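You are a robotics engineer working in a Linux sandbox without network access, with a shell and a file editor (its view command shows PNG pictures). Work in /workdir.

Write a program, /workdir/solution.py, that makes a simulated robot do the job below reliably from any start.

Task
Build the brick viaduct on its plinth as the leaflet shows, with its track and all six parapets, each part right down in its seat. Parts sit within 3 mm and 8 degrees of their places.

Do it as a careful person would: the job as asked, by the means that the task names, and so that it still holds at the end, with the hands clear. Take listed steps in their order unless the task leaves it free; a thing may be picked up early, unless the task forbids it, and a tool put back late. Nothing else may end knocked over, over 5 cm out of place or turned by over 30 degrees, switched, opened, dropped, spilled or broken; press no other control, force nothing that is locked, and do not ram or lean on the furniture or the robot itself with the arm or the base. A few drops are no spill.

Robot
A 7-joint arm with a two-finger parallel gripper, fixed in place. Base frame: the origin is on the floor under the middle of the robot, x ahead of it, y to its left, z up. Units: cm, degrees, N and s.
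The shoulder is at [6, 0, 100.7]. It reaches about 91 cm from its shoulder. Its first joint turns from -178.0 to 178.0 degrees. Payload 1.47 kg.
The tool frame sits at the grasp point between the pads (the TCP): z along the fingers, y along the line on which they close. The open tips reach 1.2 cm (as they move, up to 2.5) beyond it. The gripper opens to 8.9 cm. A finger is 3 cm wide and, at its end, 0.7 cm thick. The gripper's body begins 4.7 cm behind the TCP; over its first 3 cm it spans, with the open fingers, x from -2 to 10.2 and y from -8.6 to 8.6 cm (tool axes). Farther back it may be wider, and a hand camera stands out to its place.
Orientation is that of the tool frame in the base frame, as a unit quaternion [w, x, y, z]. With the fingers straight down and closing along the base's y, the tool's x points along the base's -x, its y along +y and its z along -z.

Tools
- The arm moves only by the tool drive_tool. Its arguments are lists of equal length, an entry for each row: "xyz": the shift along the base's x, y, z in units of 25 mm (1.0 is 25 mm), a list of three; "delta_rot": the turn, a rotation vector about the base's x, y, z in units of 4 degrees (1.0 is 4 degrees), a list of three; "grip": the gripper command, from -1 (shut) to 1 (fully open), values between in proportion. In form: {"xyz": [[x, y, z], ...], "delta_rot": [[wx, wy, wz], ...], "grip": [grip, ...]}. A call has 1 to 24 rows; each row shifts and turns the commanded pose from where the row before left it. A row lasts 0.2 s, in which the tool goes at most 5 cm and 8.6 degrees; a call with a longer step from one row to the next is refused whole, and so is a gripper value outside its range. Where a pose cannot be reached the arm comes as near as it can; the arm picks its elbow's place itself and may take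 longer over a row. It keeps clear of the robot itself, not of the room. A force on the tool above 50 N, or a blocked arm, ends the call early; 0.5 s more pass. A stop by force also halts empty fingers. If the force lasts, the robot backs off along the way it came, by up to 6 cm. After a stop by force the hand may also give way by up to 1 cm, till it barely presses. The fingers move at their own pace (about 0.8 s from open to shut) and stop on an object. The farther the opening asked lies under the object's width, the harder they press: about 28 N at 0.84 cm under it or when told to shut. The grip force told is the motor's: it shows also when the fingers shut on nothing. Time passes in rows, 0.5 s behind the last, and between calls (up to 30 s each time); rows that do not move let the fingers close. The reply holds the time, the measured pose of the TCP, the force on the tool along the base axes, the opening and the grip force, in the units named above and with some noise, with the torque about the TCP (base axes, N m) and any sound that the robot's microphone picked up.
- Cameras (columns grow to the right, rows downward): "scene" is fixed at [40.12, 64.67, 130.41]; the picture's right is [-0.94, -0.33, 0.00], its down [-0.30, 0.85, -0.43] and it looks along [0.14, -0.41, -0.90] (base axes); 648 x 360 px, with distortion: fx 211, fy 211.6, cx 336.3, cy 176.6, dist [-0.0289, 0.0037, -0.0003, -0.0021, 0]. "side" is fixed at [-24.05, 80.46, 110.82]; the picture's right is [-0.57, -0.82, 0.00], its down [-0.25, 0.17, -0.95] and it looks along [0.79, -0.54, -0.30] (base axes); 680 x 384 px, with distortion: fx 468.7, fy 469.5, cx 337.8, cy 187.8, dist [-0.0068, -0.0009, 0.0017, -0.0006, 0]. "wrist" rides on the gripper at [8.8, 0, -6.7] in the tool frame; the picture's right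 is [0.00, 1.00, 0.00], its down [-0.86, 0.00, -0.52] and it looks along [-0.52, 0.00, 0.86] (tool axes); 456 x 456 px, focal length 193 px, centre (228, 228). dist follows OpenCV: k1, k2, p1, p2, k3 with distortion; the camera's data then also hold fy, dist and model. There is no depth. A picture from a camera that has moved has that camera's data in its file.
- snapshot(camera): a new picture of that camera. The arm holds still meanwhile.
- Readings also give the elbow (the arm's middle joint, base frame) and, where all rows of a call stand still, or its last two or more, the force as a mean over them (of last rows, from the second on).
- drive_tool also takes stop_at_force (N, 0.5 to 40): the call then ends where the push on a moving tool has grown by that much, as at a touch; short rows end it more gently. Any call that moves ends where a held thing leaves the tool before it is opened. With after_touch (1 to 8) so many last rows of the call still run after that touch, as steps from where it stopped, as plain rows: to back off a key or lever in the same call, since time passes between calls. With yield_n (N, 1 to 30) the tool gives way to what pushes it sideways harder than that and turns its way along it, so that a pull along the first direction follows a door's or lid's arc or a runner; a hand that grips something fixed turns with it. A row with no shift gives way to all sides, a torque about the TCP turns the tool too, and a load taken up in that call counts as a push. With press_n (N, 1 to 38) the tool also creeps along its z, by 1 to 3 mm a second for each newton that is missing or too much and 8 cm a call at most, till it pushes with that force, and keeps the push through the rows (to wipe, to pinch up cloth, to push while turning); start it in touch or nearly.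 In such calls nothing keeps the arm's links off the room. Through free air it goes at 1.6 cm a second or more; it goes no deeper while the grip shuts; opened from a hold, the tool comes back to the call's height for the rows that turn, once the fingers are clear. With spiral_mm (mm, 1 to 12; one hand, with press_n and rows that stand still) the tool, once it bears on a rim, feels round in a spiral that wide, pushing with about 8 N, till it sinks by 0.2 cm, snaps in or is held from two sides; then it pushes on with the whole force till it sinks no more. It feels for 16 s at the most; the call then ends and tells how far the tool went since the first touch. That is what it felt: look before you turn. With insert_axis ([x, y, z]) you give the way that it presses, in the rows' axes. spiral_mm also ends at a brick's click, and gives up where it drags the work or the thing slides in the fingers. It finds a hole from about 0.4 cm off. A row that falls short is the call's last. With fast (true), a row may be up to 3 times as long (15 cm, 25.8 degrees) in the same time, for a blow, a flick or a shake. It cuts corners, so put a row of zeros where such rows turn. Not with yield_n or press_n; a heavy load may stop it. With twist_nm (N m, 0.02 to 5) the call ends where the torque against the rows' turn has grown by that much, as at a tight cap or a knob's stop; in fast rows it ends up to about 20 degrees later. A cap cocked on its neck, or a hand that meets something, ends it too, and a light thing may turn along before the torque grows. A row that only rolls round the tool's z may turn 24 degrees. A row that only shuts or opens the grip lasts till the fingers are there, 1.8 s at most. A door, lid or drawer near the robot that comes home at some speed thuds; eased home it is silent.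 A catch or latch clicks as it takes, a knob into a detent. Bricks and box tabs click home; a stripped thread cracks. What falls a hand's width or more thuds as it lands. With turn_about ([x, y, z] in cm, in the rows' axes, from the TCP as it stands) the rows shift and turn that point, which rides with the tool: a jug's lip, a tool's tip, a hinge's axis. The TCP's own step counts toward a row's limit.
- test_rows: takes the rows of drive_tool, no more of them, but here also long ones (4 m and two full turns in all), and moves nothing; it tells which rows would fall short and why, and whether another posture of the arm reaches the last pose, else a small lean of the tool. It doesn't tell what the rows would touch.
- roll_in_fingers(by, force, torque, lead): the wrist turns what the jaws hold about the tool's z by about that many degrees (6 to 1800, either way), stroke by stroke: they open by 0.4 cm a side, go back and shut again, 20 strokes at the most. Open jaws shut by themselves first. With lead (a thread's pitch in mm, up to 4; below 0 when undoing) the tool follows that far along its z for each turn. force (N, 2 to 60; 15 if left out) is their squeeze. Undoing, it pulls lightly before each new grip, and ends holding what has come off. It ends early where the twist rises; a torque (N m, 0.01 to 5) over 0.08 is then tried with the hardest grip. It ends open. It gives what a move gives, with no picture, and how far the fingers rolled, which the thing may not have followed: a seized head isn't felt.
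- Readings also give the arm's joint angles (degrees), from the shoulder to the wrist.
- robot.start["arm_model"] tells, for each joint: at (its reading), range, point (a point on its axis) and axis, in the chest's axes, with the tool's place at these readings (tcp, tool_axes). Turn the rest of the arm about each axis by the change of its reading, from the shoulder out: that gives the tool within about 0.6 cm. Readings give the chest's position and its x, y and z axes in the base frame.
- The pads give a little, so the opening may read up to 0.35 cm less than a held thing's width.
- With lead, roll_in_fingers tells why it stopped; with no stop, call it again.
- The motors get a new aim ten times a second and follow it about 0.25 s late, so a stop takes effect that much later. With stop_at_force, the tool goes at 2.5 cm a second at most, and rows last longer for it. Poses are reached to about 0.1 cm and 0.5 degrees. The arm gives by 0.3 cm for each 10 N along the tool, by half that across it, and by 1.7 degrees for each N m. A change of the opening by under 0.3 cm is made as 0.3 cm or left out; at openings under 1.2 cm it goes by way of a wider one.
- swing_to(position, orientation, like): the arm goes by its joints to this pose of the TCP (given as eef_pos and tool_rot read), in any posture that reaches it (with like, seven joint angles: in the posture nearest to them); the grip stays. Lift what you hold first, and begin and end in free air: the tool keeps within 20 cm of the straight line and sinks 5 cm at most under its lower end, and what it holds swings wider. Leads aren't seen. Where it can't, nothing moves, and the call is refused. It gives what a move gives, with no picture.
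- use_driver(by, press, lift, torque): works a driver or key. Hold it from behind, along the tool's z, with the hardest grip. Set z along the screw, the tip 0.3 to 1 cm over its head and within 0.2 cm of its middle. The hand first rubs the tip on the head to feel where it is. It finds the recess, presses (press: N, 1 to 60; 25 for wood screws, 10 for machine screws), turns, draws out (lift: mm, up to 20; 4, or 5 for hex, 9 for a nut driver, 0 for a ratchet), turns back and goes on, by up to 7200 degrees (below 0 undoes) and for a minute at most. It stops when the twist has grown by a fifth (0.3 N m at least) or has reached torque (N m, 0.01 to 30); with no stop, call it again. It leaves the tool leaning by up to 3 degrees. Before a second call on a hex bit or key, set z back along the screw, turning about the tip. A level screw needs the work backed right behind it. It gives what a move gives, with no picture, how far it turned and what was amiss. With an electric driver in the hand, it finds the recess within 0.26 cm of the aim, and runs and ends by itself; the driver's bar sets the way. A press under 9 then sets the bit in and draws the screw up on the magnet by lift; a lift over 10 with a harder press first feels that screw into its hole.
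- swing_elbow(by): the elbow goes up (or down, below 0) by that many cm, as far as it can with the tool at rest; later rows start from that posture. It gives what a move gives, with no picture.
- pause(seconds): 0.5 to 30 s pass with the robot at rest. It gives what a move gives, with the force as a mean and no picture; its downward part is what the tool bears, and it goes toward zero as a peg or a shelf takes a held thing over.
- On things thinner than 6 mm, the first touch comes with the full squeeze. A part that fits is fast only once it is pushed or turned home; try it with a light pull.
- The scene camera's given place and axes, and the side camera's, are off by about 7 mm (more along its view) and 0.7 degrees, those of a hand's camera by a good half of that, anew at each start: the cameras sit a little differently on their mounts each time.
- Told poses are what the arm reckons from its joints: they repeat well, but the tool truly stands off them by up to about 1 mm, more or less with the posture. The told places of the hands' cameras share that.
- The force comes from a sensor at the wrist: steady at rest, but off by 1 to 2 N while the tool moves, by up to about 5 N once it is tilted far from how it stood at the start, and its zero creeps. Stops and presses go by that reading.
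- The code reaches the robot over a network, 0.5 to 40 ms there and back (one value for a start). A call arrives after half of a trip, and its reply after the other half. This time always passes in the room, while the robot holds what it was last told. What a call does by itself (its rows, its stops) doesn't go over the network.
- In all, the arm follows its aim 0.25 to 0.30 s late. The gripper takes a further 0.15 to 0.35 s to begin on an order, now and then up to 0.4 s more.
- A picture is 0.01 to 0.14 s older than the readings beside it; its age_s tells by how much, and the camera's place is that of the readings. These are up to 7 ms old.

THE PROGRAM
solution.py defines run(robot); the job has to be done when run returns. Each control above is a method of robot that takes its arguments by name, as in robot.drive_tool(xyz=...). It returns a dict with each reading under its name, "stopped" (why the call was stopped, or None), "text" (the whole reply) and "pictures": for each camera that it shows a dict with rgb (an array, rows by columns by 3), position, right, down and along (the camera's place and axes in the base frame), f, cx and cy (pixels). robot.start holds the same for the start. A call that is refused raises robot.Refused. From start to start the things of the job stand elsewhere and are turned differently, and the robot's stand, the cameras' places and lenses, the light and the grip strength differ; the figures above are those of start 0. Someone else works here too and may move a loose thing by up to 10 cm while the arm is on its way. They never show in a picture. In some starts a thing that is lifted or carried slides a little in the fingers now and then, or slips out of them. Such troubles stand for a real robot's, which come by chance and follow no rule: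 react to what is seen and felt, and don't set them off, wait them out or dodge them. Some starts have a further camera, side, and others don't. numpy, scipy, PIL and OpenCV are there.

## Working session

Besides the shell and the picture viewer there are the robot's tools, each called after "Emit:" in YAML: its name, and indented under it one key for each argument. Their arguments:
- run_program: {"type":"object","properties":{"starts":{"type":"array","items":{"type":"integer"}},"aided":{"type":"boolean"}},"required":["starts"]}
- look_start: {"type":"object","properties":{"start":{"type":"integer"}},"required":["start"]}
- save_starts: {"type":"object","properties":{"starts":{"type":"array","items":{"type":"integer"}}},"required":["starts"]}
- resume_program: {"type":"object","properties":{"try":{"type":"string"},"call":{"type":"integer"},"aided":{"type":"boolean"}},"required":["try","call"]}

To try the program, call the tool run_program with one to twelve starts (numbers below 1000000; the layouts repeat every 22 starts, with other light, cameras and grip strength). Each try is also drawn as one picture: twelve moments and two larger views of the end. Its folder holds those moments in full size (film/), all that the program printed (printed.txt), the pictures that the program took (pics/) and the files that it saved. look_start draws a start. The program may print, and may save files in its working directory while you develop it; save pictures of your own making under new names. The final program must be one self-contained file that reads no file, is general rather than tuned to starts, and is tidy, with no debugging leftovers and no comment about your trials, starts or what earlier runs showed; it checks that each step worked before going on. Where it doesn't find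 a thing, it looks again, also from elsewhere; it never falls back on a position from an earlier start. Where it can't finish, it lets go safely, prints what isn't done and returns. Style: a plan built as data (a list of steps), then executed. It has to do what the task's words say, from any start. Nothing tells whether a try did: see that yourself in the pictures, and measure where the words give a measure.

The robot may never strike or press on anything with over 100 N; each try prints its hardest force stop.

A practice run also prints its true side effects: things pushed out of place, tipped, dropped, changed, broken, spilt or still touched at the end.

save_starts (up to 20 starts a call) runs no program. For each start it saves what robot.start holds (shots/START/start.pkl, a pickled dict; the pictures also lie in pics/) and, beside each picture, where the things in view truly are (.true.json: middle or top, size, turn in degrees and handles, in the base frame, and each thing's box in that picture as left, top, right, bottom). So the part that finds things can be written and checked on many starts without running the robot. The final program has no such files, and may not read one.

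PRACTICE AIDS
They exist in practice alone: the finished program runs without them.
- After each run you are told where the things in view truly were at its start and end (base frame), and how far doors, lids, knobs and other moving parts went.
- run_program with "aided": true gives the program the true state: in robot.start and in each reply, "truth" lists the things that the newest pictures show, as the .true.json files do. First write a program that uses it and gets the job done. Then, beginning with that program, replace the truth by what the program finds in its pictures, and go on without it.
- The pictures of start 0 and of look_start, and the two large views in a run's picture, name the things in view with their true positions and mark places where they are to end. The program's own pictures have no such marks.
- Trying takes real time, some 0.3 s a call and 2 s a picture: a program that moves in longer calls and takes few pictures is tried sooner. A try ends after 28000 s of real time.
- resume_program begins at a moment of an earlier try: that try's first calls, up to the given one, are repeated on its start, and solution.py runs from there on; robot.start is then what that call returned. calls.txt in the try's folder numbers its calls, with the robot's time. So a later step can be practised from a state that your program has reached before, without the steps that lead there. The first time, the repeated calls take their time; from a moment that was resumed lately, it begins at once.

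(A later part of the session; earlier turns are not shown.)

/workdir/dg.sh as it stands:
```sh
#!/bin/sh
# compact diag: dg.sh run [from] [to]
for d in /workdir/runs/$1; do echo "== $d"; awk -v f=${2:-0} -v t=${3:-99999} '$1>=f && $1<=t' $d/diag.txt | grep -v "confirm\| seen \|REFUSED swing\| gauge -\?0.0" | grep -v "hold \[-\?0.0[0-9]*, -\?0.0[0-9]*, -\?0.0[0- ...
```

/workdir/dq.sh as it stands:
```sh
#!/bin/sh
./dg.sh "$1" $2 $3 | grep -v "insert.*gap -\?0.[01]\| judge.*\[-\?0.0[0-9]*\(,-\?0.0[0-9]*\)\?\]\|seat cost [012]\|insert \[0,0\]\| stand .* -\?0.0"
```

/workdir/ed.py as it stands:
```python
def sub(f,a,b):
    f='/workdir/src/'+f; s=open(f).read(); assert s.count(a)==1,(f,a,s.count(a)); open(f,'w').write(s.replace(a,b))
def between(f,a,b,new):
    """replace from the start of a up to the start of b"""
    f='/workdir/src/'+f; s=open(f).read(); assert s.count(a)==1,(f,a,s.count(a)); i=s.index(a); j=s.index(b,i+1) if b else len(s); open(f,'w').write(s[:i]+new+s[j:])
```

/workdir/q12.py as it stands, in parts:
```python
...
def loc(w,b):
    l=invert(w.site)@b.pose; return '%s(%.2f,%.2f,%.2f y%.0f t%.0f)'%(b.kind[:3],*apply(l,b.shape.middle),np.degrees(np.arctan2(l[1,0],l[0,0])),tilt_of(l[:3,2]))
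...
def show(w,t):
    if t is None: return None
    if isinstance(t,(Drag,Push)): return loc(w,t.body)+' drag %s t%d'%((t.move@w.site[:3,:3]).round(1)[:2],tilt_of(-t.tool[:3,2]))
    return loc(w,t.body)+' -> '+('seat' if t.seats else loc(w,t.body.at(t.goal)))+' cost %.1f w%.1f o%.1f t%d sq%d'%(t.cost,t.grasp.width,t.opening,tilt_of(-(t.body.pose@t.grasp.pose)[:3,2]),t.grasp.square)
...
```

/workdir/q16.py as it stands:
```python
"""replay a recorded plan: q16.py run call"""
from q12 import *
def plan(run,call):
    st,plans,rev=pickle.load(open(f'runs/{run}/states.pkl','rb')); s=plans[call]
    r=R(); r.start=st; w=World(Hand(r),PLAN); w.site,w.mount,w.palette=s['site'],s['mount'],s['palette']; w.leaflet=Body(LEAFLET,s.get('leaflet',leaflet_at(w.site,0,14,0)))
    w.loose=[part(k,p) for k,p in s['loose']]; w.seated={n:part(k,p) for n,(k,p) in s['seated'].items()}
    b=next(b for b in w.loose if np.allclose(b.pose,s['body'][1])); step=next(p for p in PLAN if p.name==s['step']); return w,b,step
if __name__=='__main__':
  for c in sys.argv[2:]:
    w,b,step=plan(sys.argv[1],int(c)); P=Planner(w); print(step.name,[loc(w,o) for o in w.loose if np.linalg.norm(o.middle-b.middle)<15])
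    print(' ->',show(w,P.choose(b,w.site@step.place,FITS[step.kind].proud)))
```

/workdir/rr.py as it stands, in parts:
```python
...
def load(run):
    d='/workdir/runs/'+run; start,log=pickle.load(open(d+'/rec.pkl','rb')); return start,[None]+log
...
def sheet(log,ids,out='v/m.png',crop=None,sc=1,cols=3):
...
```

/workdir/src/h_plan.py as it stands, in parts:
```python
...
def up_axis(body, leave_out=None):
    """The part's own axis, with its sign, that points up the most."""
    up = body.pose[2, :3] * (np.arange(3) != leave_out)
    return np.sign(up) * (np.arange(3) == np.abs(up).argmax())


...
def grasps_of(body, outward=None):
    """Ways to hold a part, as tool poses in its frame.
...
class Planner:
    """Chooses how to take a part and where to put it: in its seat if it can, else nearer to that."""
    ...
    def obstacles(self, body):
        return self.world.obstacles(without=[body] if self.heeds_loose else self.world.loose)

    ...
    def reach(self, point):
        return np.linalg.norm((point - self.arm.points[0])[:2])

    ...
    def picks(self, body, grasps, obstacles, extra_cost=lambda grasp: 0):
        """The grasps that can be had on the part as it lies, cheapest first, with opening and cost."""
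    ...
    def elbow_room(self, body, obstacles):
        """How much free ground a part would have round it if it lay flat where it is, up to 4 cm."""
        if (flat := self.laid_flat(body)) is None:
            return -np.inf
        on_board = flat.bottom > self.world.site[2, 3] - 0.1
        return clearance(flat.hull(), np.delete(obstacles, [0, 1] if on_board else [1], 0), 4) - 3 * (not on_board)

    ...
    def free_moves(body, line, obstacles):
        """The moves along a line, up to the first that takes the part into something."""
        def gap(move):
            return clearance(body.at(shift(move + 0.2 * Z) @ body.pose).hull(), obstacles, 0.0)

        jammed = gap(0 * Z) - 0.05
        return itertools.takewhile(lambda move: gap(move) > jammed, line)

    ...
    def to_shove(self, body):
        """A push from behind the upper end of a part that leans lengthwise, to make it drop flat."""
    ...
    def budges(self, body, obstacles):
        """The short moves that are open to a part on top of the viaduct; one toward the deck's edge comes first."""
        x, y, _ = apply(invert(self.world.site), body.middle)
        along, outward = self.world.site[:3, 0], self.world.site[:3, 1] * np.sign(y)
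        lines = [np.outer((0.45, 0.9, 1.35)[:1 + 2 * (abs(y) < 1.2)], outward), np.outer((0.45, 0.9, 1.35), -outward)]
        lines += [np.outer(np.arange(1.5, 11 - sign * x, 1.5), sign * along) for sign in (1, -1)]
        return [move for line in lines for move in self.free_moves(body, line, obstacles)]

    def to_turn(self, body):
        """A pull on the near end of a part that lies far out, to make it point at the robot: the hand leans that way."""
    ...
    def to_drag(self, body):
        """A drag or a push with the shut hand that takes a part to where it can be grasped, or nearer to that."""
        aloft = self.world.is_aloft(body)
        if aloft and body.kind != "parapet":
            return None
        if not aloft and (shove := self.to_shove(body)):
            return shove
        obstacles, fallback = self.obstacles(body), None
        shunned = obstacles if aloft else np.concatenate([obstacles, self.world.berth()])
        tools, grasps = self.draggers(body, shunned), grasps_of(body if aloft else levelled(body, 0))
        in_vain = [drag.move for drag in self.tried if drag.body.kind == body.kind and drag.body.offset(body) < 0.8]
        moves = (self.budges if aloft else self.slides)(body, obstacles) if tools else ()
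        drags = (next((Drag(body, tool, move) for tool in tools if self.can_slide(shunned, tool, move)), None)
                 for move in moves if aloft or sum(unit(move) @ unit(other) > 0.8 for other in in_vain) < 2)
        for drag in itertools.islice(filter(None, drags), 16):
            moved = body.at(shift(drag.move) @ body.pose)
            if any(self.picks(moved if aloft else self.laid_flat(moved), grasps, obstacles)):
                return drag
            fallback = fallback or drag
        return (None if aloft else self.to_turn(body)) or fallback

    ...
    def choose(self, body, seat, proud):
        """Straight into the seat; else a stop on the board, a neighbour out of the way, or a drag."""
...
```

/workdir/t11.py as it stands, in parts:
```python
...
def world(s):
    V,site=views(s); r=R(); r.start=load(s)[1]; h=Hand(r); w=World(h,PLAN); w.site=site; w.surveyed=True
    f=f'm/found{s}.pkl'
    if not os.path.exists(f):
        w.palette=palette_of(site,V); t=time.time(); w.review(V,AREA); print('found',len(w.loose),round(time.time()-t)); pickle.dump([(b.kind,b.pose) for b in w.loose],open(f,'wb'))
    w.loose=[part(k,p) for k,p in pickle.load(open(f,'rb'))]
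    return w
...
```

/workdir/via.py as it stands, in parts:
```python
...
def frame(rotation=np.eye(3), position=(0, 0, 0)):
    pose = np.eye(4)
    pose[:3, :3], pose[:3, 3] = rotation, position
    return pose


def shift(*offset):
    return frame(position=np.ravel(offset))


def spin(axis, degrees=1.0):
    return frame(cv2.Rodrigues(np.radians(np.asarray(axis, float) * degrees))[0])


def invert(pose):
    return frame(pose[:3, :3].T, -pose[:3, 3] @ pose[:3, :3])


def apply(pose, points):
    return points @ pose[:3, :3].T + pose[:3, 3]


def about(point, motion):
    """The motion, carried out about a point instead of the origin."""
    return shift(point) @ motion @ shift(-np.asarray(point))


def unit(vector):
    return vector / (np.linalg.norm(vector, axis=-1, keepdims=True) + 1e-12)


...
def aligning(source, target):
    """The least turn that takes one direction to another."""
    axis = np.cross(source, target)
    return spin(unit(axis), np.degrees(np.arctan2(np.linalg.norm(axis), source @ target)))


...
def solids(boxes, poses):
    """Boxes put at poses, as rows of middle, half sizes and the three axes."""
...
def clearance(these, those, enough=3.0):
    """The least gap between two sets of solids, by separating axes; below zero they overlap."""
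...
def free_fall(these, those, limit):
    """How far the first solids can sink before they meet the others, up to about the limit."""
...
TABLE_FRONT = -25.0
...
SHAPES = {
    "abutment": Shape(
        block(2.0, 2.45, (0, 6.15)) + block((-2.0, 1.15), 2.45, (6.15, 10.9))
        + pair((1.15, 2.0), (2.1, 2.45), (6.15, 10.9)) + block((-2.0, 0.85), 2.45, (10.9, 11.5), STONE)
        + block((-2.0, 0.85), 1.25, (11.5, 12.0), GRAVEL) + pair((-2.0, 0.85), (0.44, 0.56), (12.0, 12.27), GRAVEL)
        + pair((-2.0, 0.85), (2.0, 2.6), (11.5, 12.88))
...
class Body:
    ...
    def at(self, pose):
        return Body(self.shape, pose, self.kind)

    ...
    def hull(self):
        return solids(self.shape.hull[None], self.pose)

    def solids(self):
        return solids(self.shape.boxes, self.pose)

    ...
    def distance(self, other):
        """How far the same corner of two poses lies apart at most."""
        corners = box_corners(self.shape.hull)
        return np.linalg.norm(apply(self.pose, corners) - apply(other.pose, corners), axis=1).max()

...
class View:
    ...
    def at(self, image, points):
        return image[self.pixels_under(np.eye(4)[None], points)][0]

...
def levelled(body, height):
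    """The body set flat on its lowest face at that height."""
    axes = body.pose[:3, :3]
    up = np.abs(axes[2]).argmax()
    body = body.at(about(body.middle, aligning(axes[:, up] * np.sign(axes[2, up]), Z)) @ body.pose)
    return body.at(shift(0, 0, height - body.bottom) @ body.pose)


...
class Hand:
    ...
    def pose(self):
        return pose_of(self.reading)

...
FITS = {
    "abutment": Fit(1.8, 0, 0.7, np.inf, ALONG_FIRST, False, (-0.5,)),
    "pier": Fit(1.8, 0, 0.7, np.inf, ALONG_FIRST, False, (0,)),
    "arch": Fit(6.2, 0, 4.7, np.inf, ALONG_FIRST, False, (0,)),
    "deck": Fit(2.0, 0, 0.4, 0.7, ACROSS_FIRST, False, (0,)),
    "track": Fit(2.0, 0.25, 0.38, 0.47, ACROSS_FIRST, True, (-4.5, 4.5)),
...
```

```bash
cd /workdir; ./dq.sh 035_start321 | cut -c1-170 | head -70; echo; ./dq.sh 035_start312 | cut -c1-170 | head -40
```

```text
== /workdir/runs/035_start321
 126 235 STOP stopped in row 5: the held thing left the tool; the commanded pose is now the measured one
 126 235 !! the pier has left the fingers
 144 264 P pie(-51.2,-3.50,-0.20 y144 t90) pie(-33.00,5.50,5.45 y60 t0) cost 4.1 w4.9 o6.7 t20>70 sq1
 256 445 hold [-0.03,-0.03,0.1] [0.0,3.4,-0.2] [0.91,0.6,0.91,0.35,0.85] 
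 301 517 STOP the held thing left the tool; the commanded pose is now the measured one
 301 517 !! the deck has left the fingers
 364 610 P dec(-8.3,-8.83,0.60 y0 t180) drag [-18.0,0.0] t0
 386 645 P dec(-25.8,-8.81,0.60 y0 t180) dec(-33.00,-2.00,4.46 y-150 t90) cost 5.6 w5.6 o7.4 t20>70 sq1
 401 670 hold [0.03,0.0,0.11] [0.0,4.3,-0.1] [0.67,0.66,0.92,0.75,0.54,0.79] 
 415 695 P dec(-32.9,-2.00,4.46 y21 t90) dec(-33.00,-2.00,4.46 y6 t90) cost 11.6 w5.6 o7.4 t0>0 sq1
 442 740 P dec(-33.0,-1.99,4.46 y72 t90) seat cost 5.5 w5.6 o7.4 t58>32 sq1
 495 821 P tra(-8.4,-15.49,1.08 y0 t0) seat cost 3.1 w2.5 o4.3 t0>0 sq1
 559 921 STOP stopped in row 2: the held thing left the tool; the commanded pose is now the measured one
 559 921 !! the parapet has left the fingers
 603 990 STOP stopped in row 4: the held thing left the tool; the commanded pose is now the measured one
 603 990 !! the parapet has left the fingers
 639 1047 P par(25.6,-17.06,1.15 y0 t0) seat cost 3.3 w0.6 o2.4 t0>0 sq1
 656 1077 hold [0.11,0.0,0.0] [-0.0,-0.1,-0.0] [0.93,0.78,0.8,0.69,0.81] 
 659 1080 insert [0,1] gap 0.78 seat [-0.01,0.11]
 664 1086 insert [0,2] gap 0.82 seat [-0.01,0.1]
 669 1090 insert [0,3] gap 0.81 seat [0.01,0.08]
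 674 1095 insert [0,4] gap 0.79 seat [-0.01,0.08]
 678 1098 insert [0,5] gap 1.45 seat [0.0,0.08]
 683 1104 insert [0,6] gap 0.33 seat [-0.01,0.09]
 704 1132 P par(37.5,-14.90,0.28 y-0 t90) None
 704 1132 !! the parapet can be neither grasped nor pushed
 721 1160 P par(45.1,-11.83,-0.23 y169 t86) par(-33.00,-2.00,4.39 y60 t90) cost 7.1 w1.7 o3.5 t21>58 sq1
 724 1165 sight [-0.0,-0.01,0.0] 0.49 
 730 1172 hold [-0.13,-0.06,-0.01] [-0.0,-0.1,0.0] [0.86,0.54,0.63,0.68,0.59,0.53] 
 738 1187 stand par(-33.0,-1.92,4.29 y87 t90) -0.1
 750 1206 P par(-32.9,-1.90,4.39 y-135 t90) seat cost 6.4 w0.6 o2.4 t58>32 sq1
 787 1265 P par(37.5,-14.90,0.29 y0 t90) None
 787 1265 !! the parapet can be neither grasped nor pushed
 796 1282 P par(37.5,-14.91,0.29 y0 t90) None
 796 1282 !! the parapet can be neither grasped nor pushed
 805 1297 P par(37.5,-14.94,0.29 y-0 t90) None
 805 1297 !! the parapet can be neither grasped nor pushed
 814 1311 P par(37.5,-14.94,0.28 y-0 t90) None
 814 1311 !! the parapet can be neither grasped nor pushed
 823 1330 P par(37.5,-14.94,0.29 y-0 t90) None
 823 1330 !! the parapet can be neither grasped nor pushed
 832 1343 P par(37.5,-14.92,0.28 y-0 t90) None
 832 1343 !! the parapet can be neither grasped nor pushed
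 841 1360 P par(37.5,-14.91,0.29 y-0 t90) None
 841 1360 !! the parapet can be neither grasped nor pushed
 850 1377 P par(37.5,-14.93,0.28 y-0 t90) None
 850 1377 !! the parapet can be neither grasped nor pushed
 859 1391 P par(37.5,-14.92,0.29 y0 t90) None
 859 1391 !! the parapet can be neither grasped nor pushed
 868 1408 P par(37.5,-14.94,0.29 y-0 t90) None
 868 1408 !! the parapet can be neither grasped nor pushed
 877 1422 P par(37.5,-14.92,0.29 y0 t90) None
 877 1422 !! the parapet can be neither grasped nor pushed
 886 1442 P par(37.5,-14.93,0.29 y-0 t90) None
 886 1442 !! the parapet can be neither grasped nor pushed
 895 1459 P par(37.5,-14.91,0.29 y0 t90) None
 895 1459 !! the parapet can be neither grasped nor pushed
 904 1478 P par(37.5,-14.93,0.29 y-0 t90) None
 904 1478 !! the parapet can be neither grasped nor pushed
 913 1489 P par(37.5,-14.89,0.28 y0 t90) None
 913 1489 !! the parapet can be neither grasped nor pushed
 922 1504 P par(37.5,-14.92,0.29 y-0 t90) None
 922 1504 !! the parapet can be neither grasped nor pushed
 931 1521 P par(37.5,-14.94,0.29 y-0 t90) None
 931 1521 !! the parapet can be neither grasped nor pushed
 940 1536 P par(37.5,-14.91,0.29 y0 t90) None
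 940 1536 !! the parapet can be neither grasped nor pushed
 949 1555 P par(37.5,-14.93,0.29 y-0 t90) None
 949 1555 !! the parapet can be neither grasped nor pushed

== /workdir/runs/035_start312
 267 467 insert [1,0] gap 1.29 seat [0.0,0.1]
 271 469 insert [2,0] gap 1.9 seat [-0.01,0.08]
 294 503 P dec(-44.2,-12.94,-0.17 y90 t17) drag [-5.8,1.6] t0
 363 612 P tra(-8.4,-15.50,1.08 y0 t0) seat cost 3.1 w2.5 o4.3 t0>0 sq1
 471 785 P par(45.1,-5.09,-0.35 y87 t0) seat cost 3.8 w0.6 o2.4 t20>20 sq1
 508 848 P par(36.6,-11.06,0.29 y3 t90) drag [-22.5,0.0] t0
 548 916 P par(17.5,-10.78,0.29 y1 t90) par(-33.00,-2.00,4.39 y-60 t90) cost 8.0 w1.7 o3.5 t20>70 sq1
 582 975 P par(-33.1,-1.93,4.39 y148 t90) seat cost 7.8 w0.6 o2.4 t70>20 sq1
 583 979 !! there is no free way
 667 1113 P par(-33.1,-1.95,4.39 y-178 t90) seat cost 8.1 w0.6 o2.4 t58>32 sq1
 705 1178 P par(46.4,-18.22,-0.91 y42 t90) par(-36.00,-7.00,4.39 y150 t90) cost 8.5 w1.7 o3.5 t20>70 sq1
 735 1234 P par(-35.9,-7.03,4.39 y-70 t90) par(-36.00,-2.00,0.85 y90 t0) cost 4.5 w0.6 o2.4 t46>44 sq1
 752 1262 stand par(-35.9,-2.00,0.75 y90 t0) -0.11
 806 1343 !! the viaduct is built
```

```bash
cd /workdir && cat q28.py; cat q12.py | head -30; python q16.py 035_start321 704 787; ./dg.sh 035_start321 545 612 | cut -c1-170
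```

```text
"""why no drag: q28.py run call..."""
from q16 import *
np.set_printoptions(suppress=True,precision=2)
for c in sys.argv[2:]:
    w,b,step=plan(sys.argv[1],int(c)); P=Planner(w); obs=P.obstacles(b); length=length_of(b)
    lf=invert(w.site)@w.leaflet.pose
    print(c,loc(w,b),'reach %.0f'%P.reach(b.middle),'leaflet',lf[:2,3],'yaw %.0f'%np.degrees(np.arctan2(lf[1,0],lf[0,0])),'bearing',(P.bearing(b.pose)@w.site[:3,:3])[:2],list(w.seated)[12:])
    top=b.middle+Z*(b.shape.size@np.abs(up_axis(b)))/2
    moves=P.slides(b,obs); print('  moves',[(m@w.site[:3,:3])[:2].round(0).tolist() for m in moves[:8]],len(moves))
    for side in (0,1.5,-1.5,2.7,-2.7):
        why=Counter(); ok=[]
        for along in (0,.35,-.35):
            for t in P.pushers(top+along*length+side*unit(np.cross(length,Z)),length):
                t=landed(t,b)
                if t is None: why['miss']+=1; continue
                way=[shift(0,0,r)@t@shift(0,0,-STAND_OFF) for r in rises_for(t)]+[t]
                H=solids(hand_boxes(0),way)
                if clearance(H,np.delete(obs,2,0),.1)<=.05: why['hit']+=1
                elif clearance(H,obs[2:3],.1)<=.05: why['leaflet']+=1
                elif P.arm.solve(t) is None: why['reach']+=1
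                elif not P.can_sink(obs,t): why['reach2']+=1
                else: ok.append((round(tilt_of(-t[:3,2])),sum(P.can_slide(obs,t,m) for m in moves)))
        print('  side',side,dict(why),ok[:8])
"""replay reviews: q12.py run call..."""
from q6 import *
import via
def loc(w,b):
    l=invert(w.site)@b.pose; return '%s(%.2f,%.2f,%.2f y%.0f t%.0f)'%(b.kind[:3],*apply(l,b.shape.middle),np.degrees(np.arctan2(l[1,0],l[0,0])),tilt_of(l[:3,2]))
def replay(run,call,verbose=True):
    st,plans,rev=pickle.load(open(f'runs/{run}/states.pkl','rb'))
    w0,V0,_,_=review(run,min(rev)); L=Body(LEAFLET,spot_leaflet(w0.site,V0,w0.palette))
    w,V,a,sus=review(run,call); w.leaflet=L; before=list(w.loose)
    via.DEBUG=(lambda what,*a: isinstance(what,str) or print('   confirm',loc(w,a[0]),np.round(what.quality(a[0]),2))) if verbose else None
    t=time.time(); w.review(V,a,sus); via.DEBUG=None
    new=[b for b in w.loose if b not in before]
    print(run,call,'missing',w.missing(),'doubt',w.doubted,[loc(w,b) for b in new],'%.0fs'%(time.time()-t)); return w,V,new
def show(w,t):
    if t is None: return None
    if isinstance(t,(Drag,Push)): return loc(w,t.body)+' drag %s t%d'%((t.move@w.site[:3,:3]).round(1)[:2],tilt_of(-t.tool[:3,2]))
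    return loc(w,t.body)+' -> '+('seat' if t.seats else loc(w,t.body.at(t.goal)))+' cost %.1f w%.1f o%.1f t%d sq%d'%(t.cost,t.grasp.width,t.opening,tilt_of(-(t.body.pose@t.grasp.pose)[:3,2]),t.grasp.square)
if __name__=='__main__':
    for c in sys.argv[2:]:
        w,V,new=replay(sys.argv[1],int(c))
        for b in new:
            step=next((s for s in w.open_steps() if s.kind==b.kind),None)
            if step: print('  plan',show(w,Planner(w).choose(b,w.site@step.place,FITS[b.kind].proud)))
near middle parapet ['par(45.17,-11.80,-0.23 y169 t87)', 'par(37.55,-14.90,0.28 y-0 t90)']
 -> None
near right parapet ['par(37.56,-14.90,0.29 y0 t90)']
 -> None
== /workdir/runs/035_start321
 550 902 judge par(-8.9,2.44,13.60 y-180 t0) 0 [0.02,0.0] 
 550 902 P par(37.4,-17.03,1.15 y0 t0) seat cost 2.0 w0.6 o2.4 t0>0 sq1
 559 921 STOP stopped in row 2: the held thing left the tool; the commanded pose is now the measured one
 559 921 !! the parapet has left the fingers
 570 937 P par(25.6,-9.00,1.15 y0 t0) seat cost 2.0 w0.6 o2.4 t0>0 sq1
 584 962 insert [0,0] gap -0.03 seat [-0.01,0.02]
 595 976 judge par(-0.0,2.32,13.60 y-0 t0) 0 [-0.01,-0.0] 
 595 976 P par(25.6,-17.02,1.15 y-0 t0) seat cost 2.0 w0.6 o2.4 t0>0 sq1
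 603 990 STOP stopped in row 4: the held thing left the tool; the commanded pose is now the measured one
 603 990 !! the parapet has left the fingers
```

```bash
cd /workdir && cat rr.py | head -40; python rr.py 035_start321 787-796
```

```text
"""read a recorded run: python rr.py run a b   prints calls; import for load()"""
import sys,pickle,glob,numpy as np,cv2
def load(run):
    d='/workdir/runs/'+run; start,log=pickle.load(open(d+'/rec.pkl','rb')); return start,[None]+log
def pic(o):
    p=dict(o['pictures']['wrist']); p['rgb']=cv2.imdecode(p['rgb'],1); return p
def show(log,a,b):
    for i in range(a,b+1):
        n,k,o=log[i]
        if isinstance(o,str): print(i,n,'REFUSED',o[:80]); continue
        if n=='snapshot': print(i,n); continue
        s=''
        if n=='drive_tool': s='d%s n%d g%.2f %s'%(np.round(np.sum(k['xyz'],0)*2.5,2).tolist(),len(k['xyz']),(k['grip'][0]+1)/2*8.89,k.get('stop_at_force',''))
        print(i,n[:5],s,'t%.0f'%o['t'],o['eef_pos'],'w',o['width'],o['grip_force'],'F',o['wrist_force'],(o['stopped'] or '')[:30],o.get('sound',''))
def sheet(log,ids,out='v/m.png',crop=None,sc=1,cols=3):
    ims=[]
    for i in ids:
        while log[i][0]!='snapshot': i+=1
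        im=pic(log[i][2])['rgb'][...,::-1]
        if crop: im=im[crop[1]:crop[3],crop[0]:crop[2]]
        im=cv2.resize(np.ascontiguousarray(im),None,fx=sc,fy=sc,interpolation=cv2.INTER_CUBIC); cv2.putText(im,str(i),(5,18),0,0.6,(0,255,255),2); ims.append(im)
    while len(ims)%cols: ims.append(0*ims[0])
    cv2.imwrite(out,np.vstack([np.hstack(ims[i:i+cols]) for i in range(0,len(ims),cols)]))
if __name__=='__main__':
    start,log=load(sys.argv[1])
    for r in sys.argv[2:]: show(log,*map(int,r.split('-'))); print()
787 snapshot
788 drive d[0.0, 0.0, 4.0] n4 g8.89  t1268 [70.43, -10.63, 90.55] w 8.89 0.2 F [0.8, -0.1, 0.0]  
789 swing  t1271 [65.97, -11.44, 86.5] w 8.89 0.0 F [0.9, -0.3, 0.2]  
790 snapshot
791 swing  t1276 [66.37, -13.85, 86.5] w 8.89 0.0 F [0.8, 0.0, 0.0]  
792 snapshot
793 swing  t1279 [70.9, -13.01, 86.58] w 8.89 0.0 F [0.8, -0.1, 0.4]  
794 snapshot
795 swing  t1282 [70.48, -10.71, 86.53] w 8.89 0.1 F [0.8, 0.0, 0.0]  
796 snapshot
```

```bash
cd /workdir && python q28.py 035_start321 787; python - <<'E'
import rr
s,log=rr.load('035_start321'); rr.sheet(log,[790,792,794,796],cols=2,sc=1.2)
E
```

```text
787 par(37.56,-14.90,0.29 y0 t90) reach 64 leaflet [ 1.  15.5] yaw -6 bearing [0.82 0.57] ['far left parapet', 'far middle parapet', 'far right parapet', 'near left parapet', 'near middle parapet']
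  moves [] 0
  side 0 {'hit': 54, 'reach': 31, 'reach2': 8} [(0, 0), (0, 0), (10, 0), (10, 0), (10, 0), (10, 0), (10, 0), (10, 0)]
  side 1.5 {'miss': 102, 'hit': 102} []
  side -1.5 {'miss': 102, 'hit': 102} []
  side 2.7 {'miss': 198, 'hit': 6} []
  side -2.7 {'miss': 198, 'hit': 6} []
```

View /workdir/v/m.png

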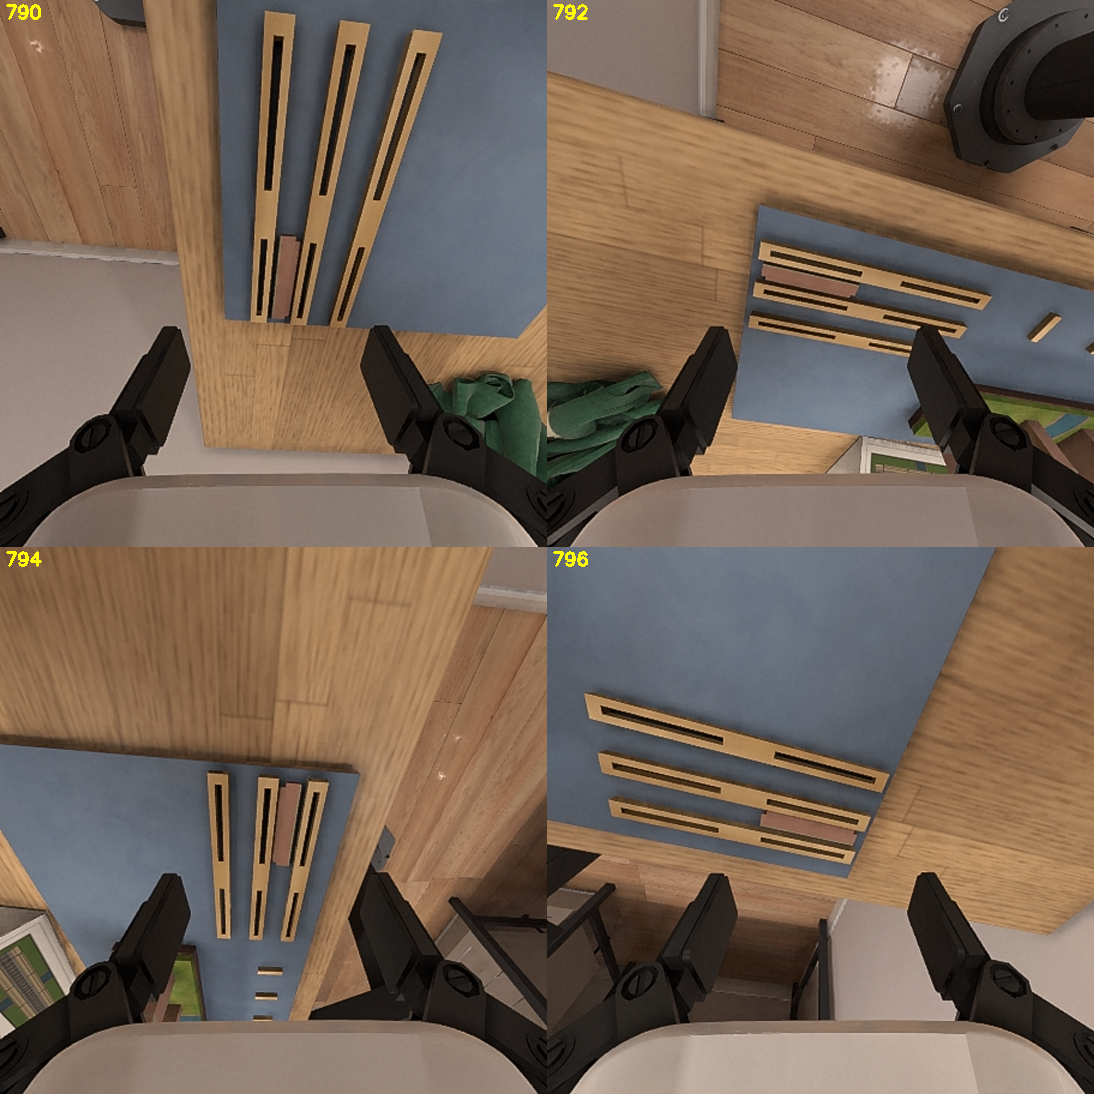

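```bash
cd /workdir && cp -r src src_v9 && sed -n 262,292p src/h_plan.py; grep -n "def levelled" -A12 src/*.py; grep -n "def length_of" -A6 src/*.py; head -5 q1[3-9].py q2[0-5].py | cut -c1-150
```

```text
    def free_spots(self, body, avoid=()):
        """Roomy places on the board at a handy reach, clear of the points to avoid."""
        obstacles, spots = self.obstacles(body)[len(SURROUNDINGS):], []
        for x, y in itertools.product(range(-39, 40, 3), np.arange(-17, 9, 2.5)):
            place = self.world.site @ shift(x, y, 0)
            gaps = [clearance(solids(np.array([[(-0.1, -0.1, low), (0.1, 0.1, 15)]]), place), obstacles, enough)
                    for low, enough in ((0.1, 8), (3, 14))]
            if gaps[0] > 3 and all(np.linalg.norm((place[:3, 3] - point)[:2]) > 15 for point in avoid):
                rim = max(6 - min(BOARD_X[1] - abs(x), y - BOARD_Y[0], BOARD_Y[1] - y), 0)
                way = np.linalg.norm(place[:3, 3] - body.middle)
                spots.append((abs(self.reach(place[:3, 3]) - 52) / 4 - sum(gaps) + way / 40 + 2 * rim, place))
        chosen = []
        for _, place in sorted(spots, key=lambda spot: spot[0]):
            if len(chosen) < 12 and all(np.linalg.norm((place - other)[:3, 3]) > 5.5 for other in chosen):
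                chosen.append(place)
        return chosen

    def rests(self, body, grasp):
        """The ways to stand a part held so, cheapest first; one that is not nearer to upright is dear."""
        now = turns_to_upright(body.kind, *up_axis(body))
        hand = apply(grasp.pose, box_corners(hand_boxes(grasp.width + 1.2, grasp.width))) - body.shape.middle
        ways = [(9 * (now > 0) + 1.5, frame(body.pose[:3, :3]))]
        for up in np.vstack([np.eye(3), -np.eye(3)]):
            better = turns_to_upright(body.kind, *up) < max(now, 1)
            if ((better or 0.9 < up @ body.pose[2, :3] < 0.999) and up @ grasp.pose[:3, 2] < -0.25
                    and (hand @ up).min() > 0.1 - body.shape.size @ np.abs(up) / 2):
                ways.append((0 if better else 10, aligning(up, Z)))
        return sorted(((cost + 0.6 * slant_cost(turn @ grasp.pose), turn) for cost, turn in ways), key=lambda way: way[0])

    def can_go_on(self, body, obstacles):
src/e_find.py:38:def levelled(body, height):
src/e_find.py-39-    """The body set flat on its lowest face at that height."""
src/e_find.py-40-    axes = body.pose[:3, :3]
src/e_find.py-41-    up = np.abs(axes[2]).argmax()
src/e_find.py-42-    body = body.at(about(body.middle, aligning(axes[:, up] * np.sign(axes[2, up]), Z)) @ body.pose)
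src/e_find.py-43-    return body.at(shift(0, 0, height - body.bottom) @ body.pose)
src/e_find.py-44-
src/e_find.py-45-
src/e_find.py-46-def length_of(body):
src/e_find.py-47-    """The part's longest side as it lies, as a vector."""
src/e_find.py-48-    axis = (body.shape.size * (1 - body.pose[2, :3] ** 2)).argmax()
src/e_find.py-49-    return body.pose[:3, axis] * body.shape.size[axis]
src/e_find.py-50-
src/e_find.py:46:def length_of(body):
src/e_find.py-47-    """The part's longest side as it lies, as a vector."""
src/e_find.py-48-    axis = (body.shape.size * (1 - body.pose[2, :3] ** 2)).argmax()
src/e_find.py-49-    return body.pose[:3, axis] * body.shape.size[axis]
src/e_find.py-50-
src/e_find.py-51-
src/e_find.py-52-def turned_over(body):
==> q13.py <==
from q12 import *
w,V,new=replay('024_start110',371); b=new[0]; P=Planner(w); ob=P.obstacles(b); length=length_of(b)
top = b.middle + Z * (b.shape.size @ np.abs(up_axis(b))) / 2
print('reach',P.reach(b.middle), 'bearing in site',(P.bearing(b.pose)@w.site[:3,:3]).round(2))
for off in (0,0.35,-0.35):

==> q14.py <==
from q8 import *
for s in range(22):
    site=true_site(s); st=pickle.load(open(f'shots/{s}/start.pkl','rb')); a=Arm(st); p=apply(invert(site),a.points[0]); print(s,p.round(1),round(15-p[
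print(st['arm_model']['range'])
a=Arm(st)

==> q15.py <==
import rr,glob,os,re,numpy as np
for d in sorted(glob.glob('runs/0[12][0-9]_*')):
    run=os.path.basename(d)
    if not os.path.exists(d+'/diag.txt') or run<'015': continue
    L=[l for l in open(d+'/diag.txt') if 'has left the fingers' in l]

==> q16.py <==
"""replay a recorded plan: q16.py run call"""
from q12 import *
def plan(run,call):
    st,plans,rev=pickle.load(open(f'runs/{run}/states.pkl','rb')); s=plans[call]
    r=R(); r.start=st; w=World(Hand(r),PLAN); w.site,w.mount,w.palette=s['site'],s['mount'],s['palette']; w.leaflet=Body(LEAFLET,s.get('leaflet',leafl

==> q17.py <==
from q16 import *
for c in sys.argv[2:]:
    w,b,step=plan(sys.argv[1],int(c)); P=Planner(w); ob=P.obstacles(b); l=invert(w.site)@b.pose
    print(c,loc(w,b),'up',l[:3,2].round(2),'can_go_on',P.can_go_on(b,ob),'bearing',(P.bearing(b.pose)@w.site[:3,:3]).round(2),round(P.reach(b.middle))
    print('   ',show(w,P.to_seat(b,w.site@step.place,0)),show(w,P.to_board(b)))

==> q18.py <==
from q12 import *
def flat(w,v,b,z):
    plane=b.pose@shift(-8,-2.5,z)@np.diag([0.04,0.04,1,1])
    return v.flatten((v.tone**2-8).astype(np.float32),plane,(400,125))
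def stat(v,b,z,known=()):

==> q19.py <==
from q12 import *
def busy(e,b,half,z):
    pts=np.array([(x,y,z) for x in np.linspace(-half,half,20) for y in (-0.6,-0.3,0,0.3,0.6)]); out=[]
    for v in e.views_on(b):
        s=v.unhidden(b,pts+0.3*Z*np.sign(z-0.3),[k for k in e.known if k is not b])

==> q20.py <==
import re,glob,numpy as np,sys,collections
N={'abu':([-14.5,14.5],[0]),'pie':([-4.5,4.5],[0]),'arc':([-9,0,9],[0]),'dec':([-9,0,9],[0]),'tra':([-6.75,6.75],[0]),'par':([-9,0,9],[-2.3,2.3])}
D=collections.defaultdict(list)
for f in sorted(sum((glob.glob('runs/%s*/diag.txt'%p) for p in sys.argv[1:]),[])):
    for l in open(f):

==> q21.py <==
"""clearance of the executed path: q21.py run plan_call a b"""
from q16 import *
run=sys.argv[1]; w,b,step=plan(run,int(sys.argv[2])); start,log=rr.load(run); obs=w.obstacles(without=[b]); last=None
for i in range(int(sys.argv[3]),int(sys.argv[4])+1):
    n,k,o=log[i]

==> q22.py <==
import pickle,sys
from via import *
D=pickle.load(open('runs/028_start0/hand.pkl','rb')); ims=[]; C=0.05
dy,dz=map(float,sys.argv[1:3]); ids=list(map(int,sys.argv[3].split(','))); Z0,H=-13,17
for i in ids:

==> q23.py <==
import glob,re,collections,numpy as np
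for d in sorted(glob.glob('runs/02[3-7]_*')):
    try: L=open(d+'/diag.txt').read().splitlines()
    except: continue
    o=collections.defaultdict(list)

==> q24.py <==
"""replay reviews with all seated parts in doubt"""
from q12 import *
def rp(run,call,doubt=True):
    st,plans,rev=pickle.load(open(f'runs/{run}/states.pkl','rb')); start,log=LOG.setdefault(run,rr.load(run)) if run not in LOG else LOG[run]
    s=rev[call]; r=R(); r.start=st; w=World(Hand(r),PLAN); w.site,w.mount,w.palette=s['site'],s['mount'],s['palette']; w.leaflet=Body(LEAFLET,s['leafl

==> q25.py <==
"""synthetic: parts on the lawn beside/under the finished viaduct; q25.py run kind"""
from q16 import *
run,kind=sys.argv[1:3]
st,plans,rev=pickle.load(open(f'runs/{run}/states.pkl','rb')); w,b,step=plan(run,max(plans))
upto={'parapet':15,'track':11,'deck':9}[kind]
```

```bash
cd /workdir && python - <<'E'
from ed import *
between('h_plan.py','    def slides(self','    def to_shove(','''    def awkwardness(self, body, obstacles):
        """A cost for a place that is cramped or far out."""
        room = self.elbow_room(body, obstacles) + clearance(body.hull(), self.world.leaflet.solids(), 4)
        return 0.3 * max(self.reach(body.middle) - 64, 0) - room

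    def slides(self, body, obstacles, limit):
        """The straight moves that are open to a part and end at a place less awkward than that, the best first."""
        options, moves = [], []
        for heading in range(0, 360, 15):
            direction = apply(spin(Z, heading), self.world.site[:3, 0])
            for move in self.free_moves(body, np.outer(np.arange(1.5, 38, 1.5), direction), obstacles):
                if (cost := self.awkwardness(body.at(shift(move) @ body.pose), obstacles)) < limit:
                    options.append((cost + 0.06 * np.linalg.norm(move) + 0.3 * RANDOM.random(), move))
        for _, move in sorted(options, key=lambda option: option[0]):
            if len(moves) < 40 and all(np.linalg.norm(move - other) > 2 for other in moves):
                moves.append(move)
        return moves

''')
E
cat ed.py; sed -n '/def awkwardness/,/def to_shove/p' src/h_plan.py | tail -5; cat q27.py; python q27.py '0[23][0-9]_*' | tail -70 | cut -c1-150
```

```text
def sub(f,a,b):
    f='/workdir/src/'+f; s=open(f).read(); assert s.count(a)==1,(f,a,s.count(a)); open(f,'w').write(s.replace(a,b))
def between(f,a,b,new):
    """replace from the start of a up to the start of b"""
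    f='/workdir/src/'+f; s=open(f).read(); assert s.count(a)==1,(f,a,s.count(a)); i=s.index(a); j=s.index(b,i+1) if b else len(s); open(f,'w').write(s[:i]+new+s[j:])
            if len(moves) < 40 and all(np.linalg.norm(move - other) > 2 for other in moves):
                moves.append(move)
        return moves

    def to_shove(self, body):
from q12 import *
import rr,glob,os,re
for d in sorted(glob.glob('runs/'+sys.argv[1])):
    if not os.path.exists(d+'/states.pkl'): continue
    L=open(d+'/diag.txt').read().split('\n')
    drops={l.split()[0] for l in L if 'DROP' in l}
    ev=[(int(l.split()[0]),l.split('the ')[1].split()[0],i) for i,l in enumerate(L) if 'has left the fingers' in l and '!!' in l and l.split()[0] not in drops]
    if not ev: print(d[5:],'-'); continue
    st,log=rr.load(d[5:]); _,plans,_=pickle.load(open(d+'/states.pkl','rb')); site=plans[min(plans)]['site']
    out=[]
    for c,k,i in ev:
        pl=next(l for l in L[i::-1] if 'PLAN' in l); m=re.search(r'\((-?[\d.]+), ?(-?[\d.]+), ?(-?[\d.]+)',pl)
        n,kk,o=log[c]; p=apply(invert(site),np.array(o['eef_pos']))
        out.append('%s %s from(%.0f,%.0f,%.0f) at(%.0f,%.0f,%.0f)'%(k[:3],n[:2],*map(float,m.groups()),*p))
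    print(d[5:],'; '.join(out))
020_start13 -
020_start18 -
020_start19 -
020_start7 -
021_start23 -
021_start24 -
021_start26 -
021_start42 fin dr from(-37,-13,5) at(-37,-13,26)
024_start110 fin sw from(-9,-15,1) at(-7,-0,21)
024_start111 fin dr from(-42,-12,1) at(-42,-12,20)
024_start119 fin sw from(43,6,2) at(32,6,23); fin sw from(-40,-20,1) at(-4,0,20)
024_start123 fin sw from(-28,-13,1) at(-30,-1,22); fin dr from(-28,-1,1) at(-28,-1,15)
025_start11 fin dr from(-24,5,6) at(-24,5,29); fin dr from(9,-16,1) at(9,-16,15); fin sw from(46,-3,-0) at(15,5,24)
025_start16 fin dr from(26,6,2) at(25,6,18)
025_start5 -
025_start7 -
026_start0 fin dr from(28,-7,1) at(28,-7,5)
026_start122 -
026_start14 -
026_start17 -
026_start5 -
026_start6 fin dr from(-41,0,5) at(-39,-2,26); fin dr from(26,-17,1) at(26,-17,5)
026_start8 fin dr from(30,-2,2) at(30,-2,20); fin sw from(8,-16,1) at(-7,0,21); fin sw from(36,9,1) at(18,9,25)
026_start9 fin dr from(-23,8,5) at(-23,8,27); fin sw from(23,-1,2) at(16,1,22); fin dr from(43,6,2) at(42,5,7); fin dr from(30,3,2) at(29,1,21); fin s
027_start110 arc dr from(43,-2,2) at(43,-2,13); dec dr from(-45,-13,-0) at(-46,-13,14); par dr from(-11,-10,1) at(-33,-12,9)
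027_start119 abu sw from(-24,-4,6) at(-19,-2,31); abu sw from(-24,0,6) at(13,1,30); pie dr from(-45,-6,4) at(-45,-6,25); arc dr from(31,-2,2) at(31,-2
027_start18 -
027_start21 pie dr from(-21,0,5) at(-21,0,23); tra sw from(8,-15,1) at(-9,0,21)
029_start110 dec sw from(-22,-14,1) at(-10,-0,20)
029_start119 -
029_start18 -
029_start21 abu dr from(-38,7,6) at(-37,4,30); dec dr from(-22,-14,1) at(-22,-14,20)
031_start122 -
031_start17 -
031_start201 par sw from(-10,1,14) at(-11,2,23)
031_start6 tra sw from(-8,-15,1) at(-1,-7,21); par dr from(41,-11,1) at(41,-11,5)
032_start122 par sw from(-1,-2,14) at(-21,3,24)
032_start17 abu sw from(-41,7,6) at(-14,11,18); abu sw from(-31,10,6) at(13,1,17)
032_start201 par sw from(10,2,14) at(-22,5,20)
032_start6 -
033_start122 -
033_start17 pie dr from(-37,-5,5) at(4,0,18); par dr from(37,-17,1) at(37,-17,5)
033_start201 -
033_start6 -
034_start122 -
034_start17 par dr from(-4,-8,0) at(-0,-9,11); par dr from(-3,-8,0) at(-34,-6,9)
034_start201 -
034_start6 tra sw from(-8,-15,1) at(-7,-4,21); par dr from(24,-3,1) at(24,-3,20)
035_start312 -
035_start313 arc dr from(47,-7,1) at(-34,5,8); par dr from(37,-17,1) at(37,-17,21); par dr from(26,-17,1) at(26,-17,5)
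035_start314 -
035_start315 -
035_start316 -
035_start317 abu sw from(-39,6,6) at(-19,3,30)
035_start318 -
035_start319 -
035_start320 -
035_start321 pie dr from(-41,-9,5) at(-41,-9,23); dec sw from(-31,-14,1) at(-9,0,20); par dr from(37,-17,1) at(37,-17,8); par dr from(26,-17,1) at(26,
035_start322 dec dr from(-40,-11,1) at(-40,-11,17); tra sw from(-8,-15,1) at(-7,-2,21); tra dr from(-7,1,14) at(-7,0,17); tra dr from(8,-15,1) at(7,0,
035_start323 -
```

```bash
cd /workdir && python - <<'E'
from ed import *
sub('h_plan.py','''        moves = (self.budges if aloft else self.slides)(body, obstacles) if tools else ()
''','''        if not tools:
            return None if aloft else self.to_turn(body)
        better = np.inf if aloft else self.awkwardness(body, obstacles) - 0.3
        limit = better if any(self.picks(body, grasps_of(body), obstacles)) else np.inf
        moves = self.budges(body, obstacles) if aloft else self.slides(body, obstacles, limit)
''')
sub('h_plan.py','''            fallback = fallback or drag
''','''            if aloft or self.awkwardness(moved, obstacles) < better:
                fallback = fallback or drag
''')
E
sh mk.sh; python q16.py 035_start321 704 787
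cat > mc.py <<'E'
"""monte carlo of slips: mc.py seed n [kinds]"""
from q16 import *
import glob,os
def settle(b,obs,rng):
    def drop(pose):
        p=shift(0,0,0)@pose; s=solids(b.shape.boxes,p)
        for k in range(60):
            if clearance(s,obs,0.01)>=0.003: break
            p=shift(0,0,0.3)@p; s=solids(b.shape.boxes,p)
        return shift(0,0,-free_fall(s,obs,40))@p
    h=lambda p:apply(p,b.shape.middle)[2]
    p=drop(b.pose); sc=12
    for i in range(160):
        ax=unit(rng.normal(size=3)*(1,1,0.2)); m=apply(p,b.shape.middle); k=sc*rng.random()
        q=drop(shift(*(rng.normal(size=2)*0.02*k),0)@about(m,spin(ax,k))@p)
        if h(q)<h(p)-1e-3: p=q
        elif i%20==19: sc*=0.7
    r=b.at(p); l=levelled(r,r.bottom)
    if r.distance(l)<0.2: r=l.at(drop(shift(0,0,0.3)@l.pose))
    return r
def episode(w,b,step,rng):
    P=Planner(w); out=[]; seat=w.site@step.place
    for i in range(9):
        w.hand.aim=w.hand.pose
        t=P.choose(b,seat,FITS[step.kind].proud); out.append(show(w,t))
        if t is None: return False,out
        if isinstance(t,Transfer) and t.seats: return True,out
        o=t.body; w.loose.remove(o)
        if isinstance(t,Transfer): n=o.at(t.goal)
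        else:
            P.tried.append(t)
            if isinstance(t,Push): return True,out
            n=settle(o.at(shift(t.move+0.3*Z)@o.pose),w.obstacles(),rng)
        w.loose.append(n)
        if o is b: b=n
    return False,out
if __name__=='__main__':
    rng=np.random.default_rng(int(sys.argv[1])); runs=[os.path.basename(d) for d in sorted(glob.glob('runs/03[5-9]_*'))]
    kinds=sys.argv[3].split(',') if len(sys.argv)>3 else list(SHAPES); S={r:pickle.load(open(f'runs/{r}/states.pkl','rb'))[1] for r in runs}
    t0=time.time(); n=0; os.makedirs('mc',exist_ok=True)
    while time.time()-t0<float(sys.argv[2]):
        run=rng.choice(runs); call=int(rng.choice(list(S[run])))
        if S[run][call]['body'][0] not in kinds or (run=='035_start321' and call>700): continue
        w,b,step=plan(run,call)
        if b.kind!=step.kind: continue
        seat=w.site@step.place; share=0 if rng.random()<0.55 else rng.random(); at=b.middle+share*(seat[:3,3]-b.middle)+rng.normal(size=3)*(3,3,0)
        area=(b.shape.size.prod()/b.shape.size)**1.5; ax=rng.choice(3,p=area/area.sum())
        R_=spin(Z,rng.normal()*35 if rng.random()<0.6 else rng.random()*360)@frame(b.pose[:3,:3]); u=R_[:3,ax]*rng.choice([-1,1]); R_=aligning(u,Z)@R_
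        w.loose.remove(b); c=b.at(shift(at[0],at[1],w.site[2,3]+25)@R_@shift(-b.shape.middle))
        x,y,_=apply(invert(w.site),c.middle)
        if y<TABLE_FRONT+0.5: continue
        obs=np.delete(w.obstacles(),2,0); c=settle(c,obs,rng)
        if c.bottom<w.site[2,3]-2 or clearance(c.hull(),w.leaflet.solids())<0: continue
        if any(clearance(c.solids(),o.hull())<0.05 and o.shape.size@np.abs(up_axis(o))>4 for o in w.loose): continue
        w.loose.append(c); n+=1; t1=time.time(); st=dict(run=run,call=call,pose=c.pose)
        ok,out=episode(w,c,step,rng); name=f'mc/{sys.argv[1]}_{n}.pkl'
        if not ok: pickle.dump(st,open(name,'wb'))
        print('OK ' if ok else 'BAD',name,run[4:],call,len(out),'%.0fs'%(time.time()-t1),loc(w,c),'' if ok else out[-3:],flush=True)
E
(OMP_NUM_THREADS=1 python mc.py 1 500 > mc1.txt 2>&1 &  OMP_NUM_THREADS=1 python mc.py 2 500 parapet > mc2.txt 2>&1; wait); cut -c1-3 mc1.txt | sort | uniq -c;  cut -c1-3 mc2.txt | sort | uniq -c; grep -hv "^OK" mc1.txt mc2.txt | cut -c1-260
```

```text
near middle parapet ['par(45.17,-11.80,-0.23 y169 t87)', 'par(37.55,-14.90,0.28 y-0 t90)']
 -> par(37.55,-14.90,0.28 y-0 t90) drag [-15.   0.] t0
near right parapet ['par(37.56,-14.90,0.29 y0 t90)']
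 -> par(37.56,-14.90,0.29 y0 t90) drag [-16.5   0. ] t0
      3 BAD
    175 OK 
      1 BAD
    150 OK 
BAD mc/1_24.pkl start316 282 1 12s tra(-0.22,-7.82,2.75 y60 t97) [None]
BAD mc/1_42.pkl start319 385 1 5s par(8.72,-4.50,3.05 y-7 t180) [None]
BAD mc/1_135.pkl start322 521 2 4s par(1.19,-2.79,13.44 y2 t90) ['par(1.19,-2.79,13.44 y2 t90) drag [-0.  -0.5] t0', None]
BAD mc/2_81.pkl start314 367 1 5s par(6.34,5.20,2.42 y107 t83) [None]
```

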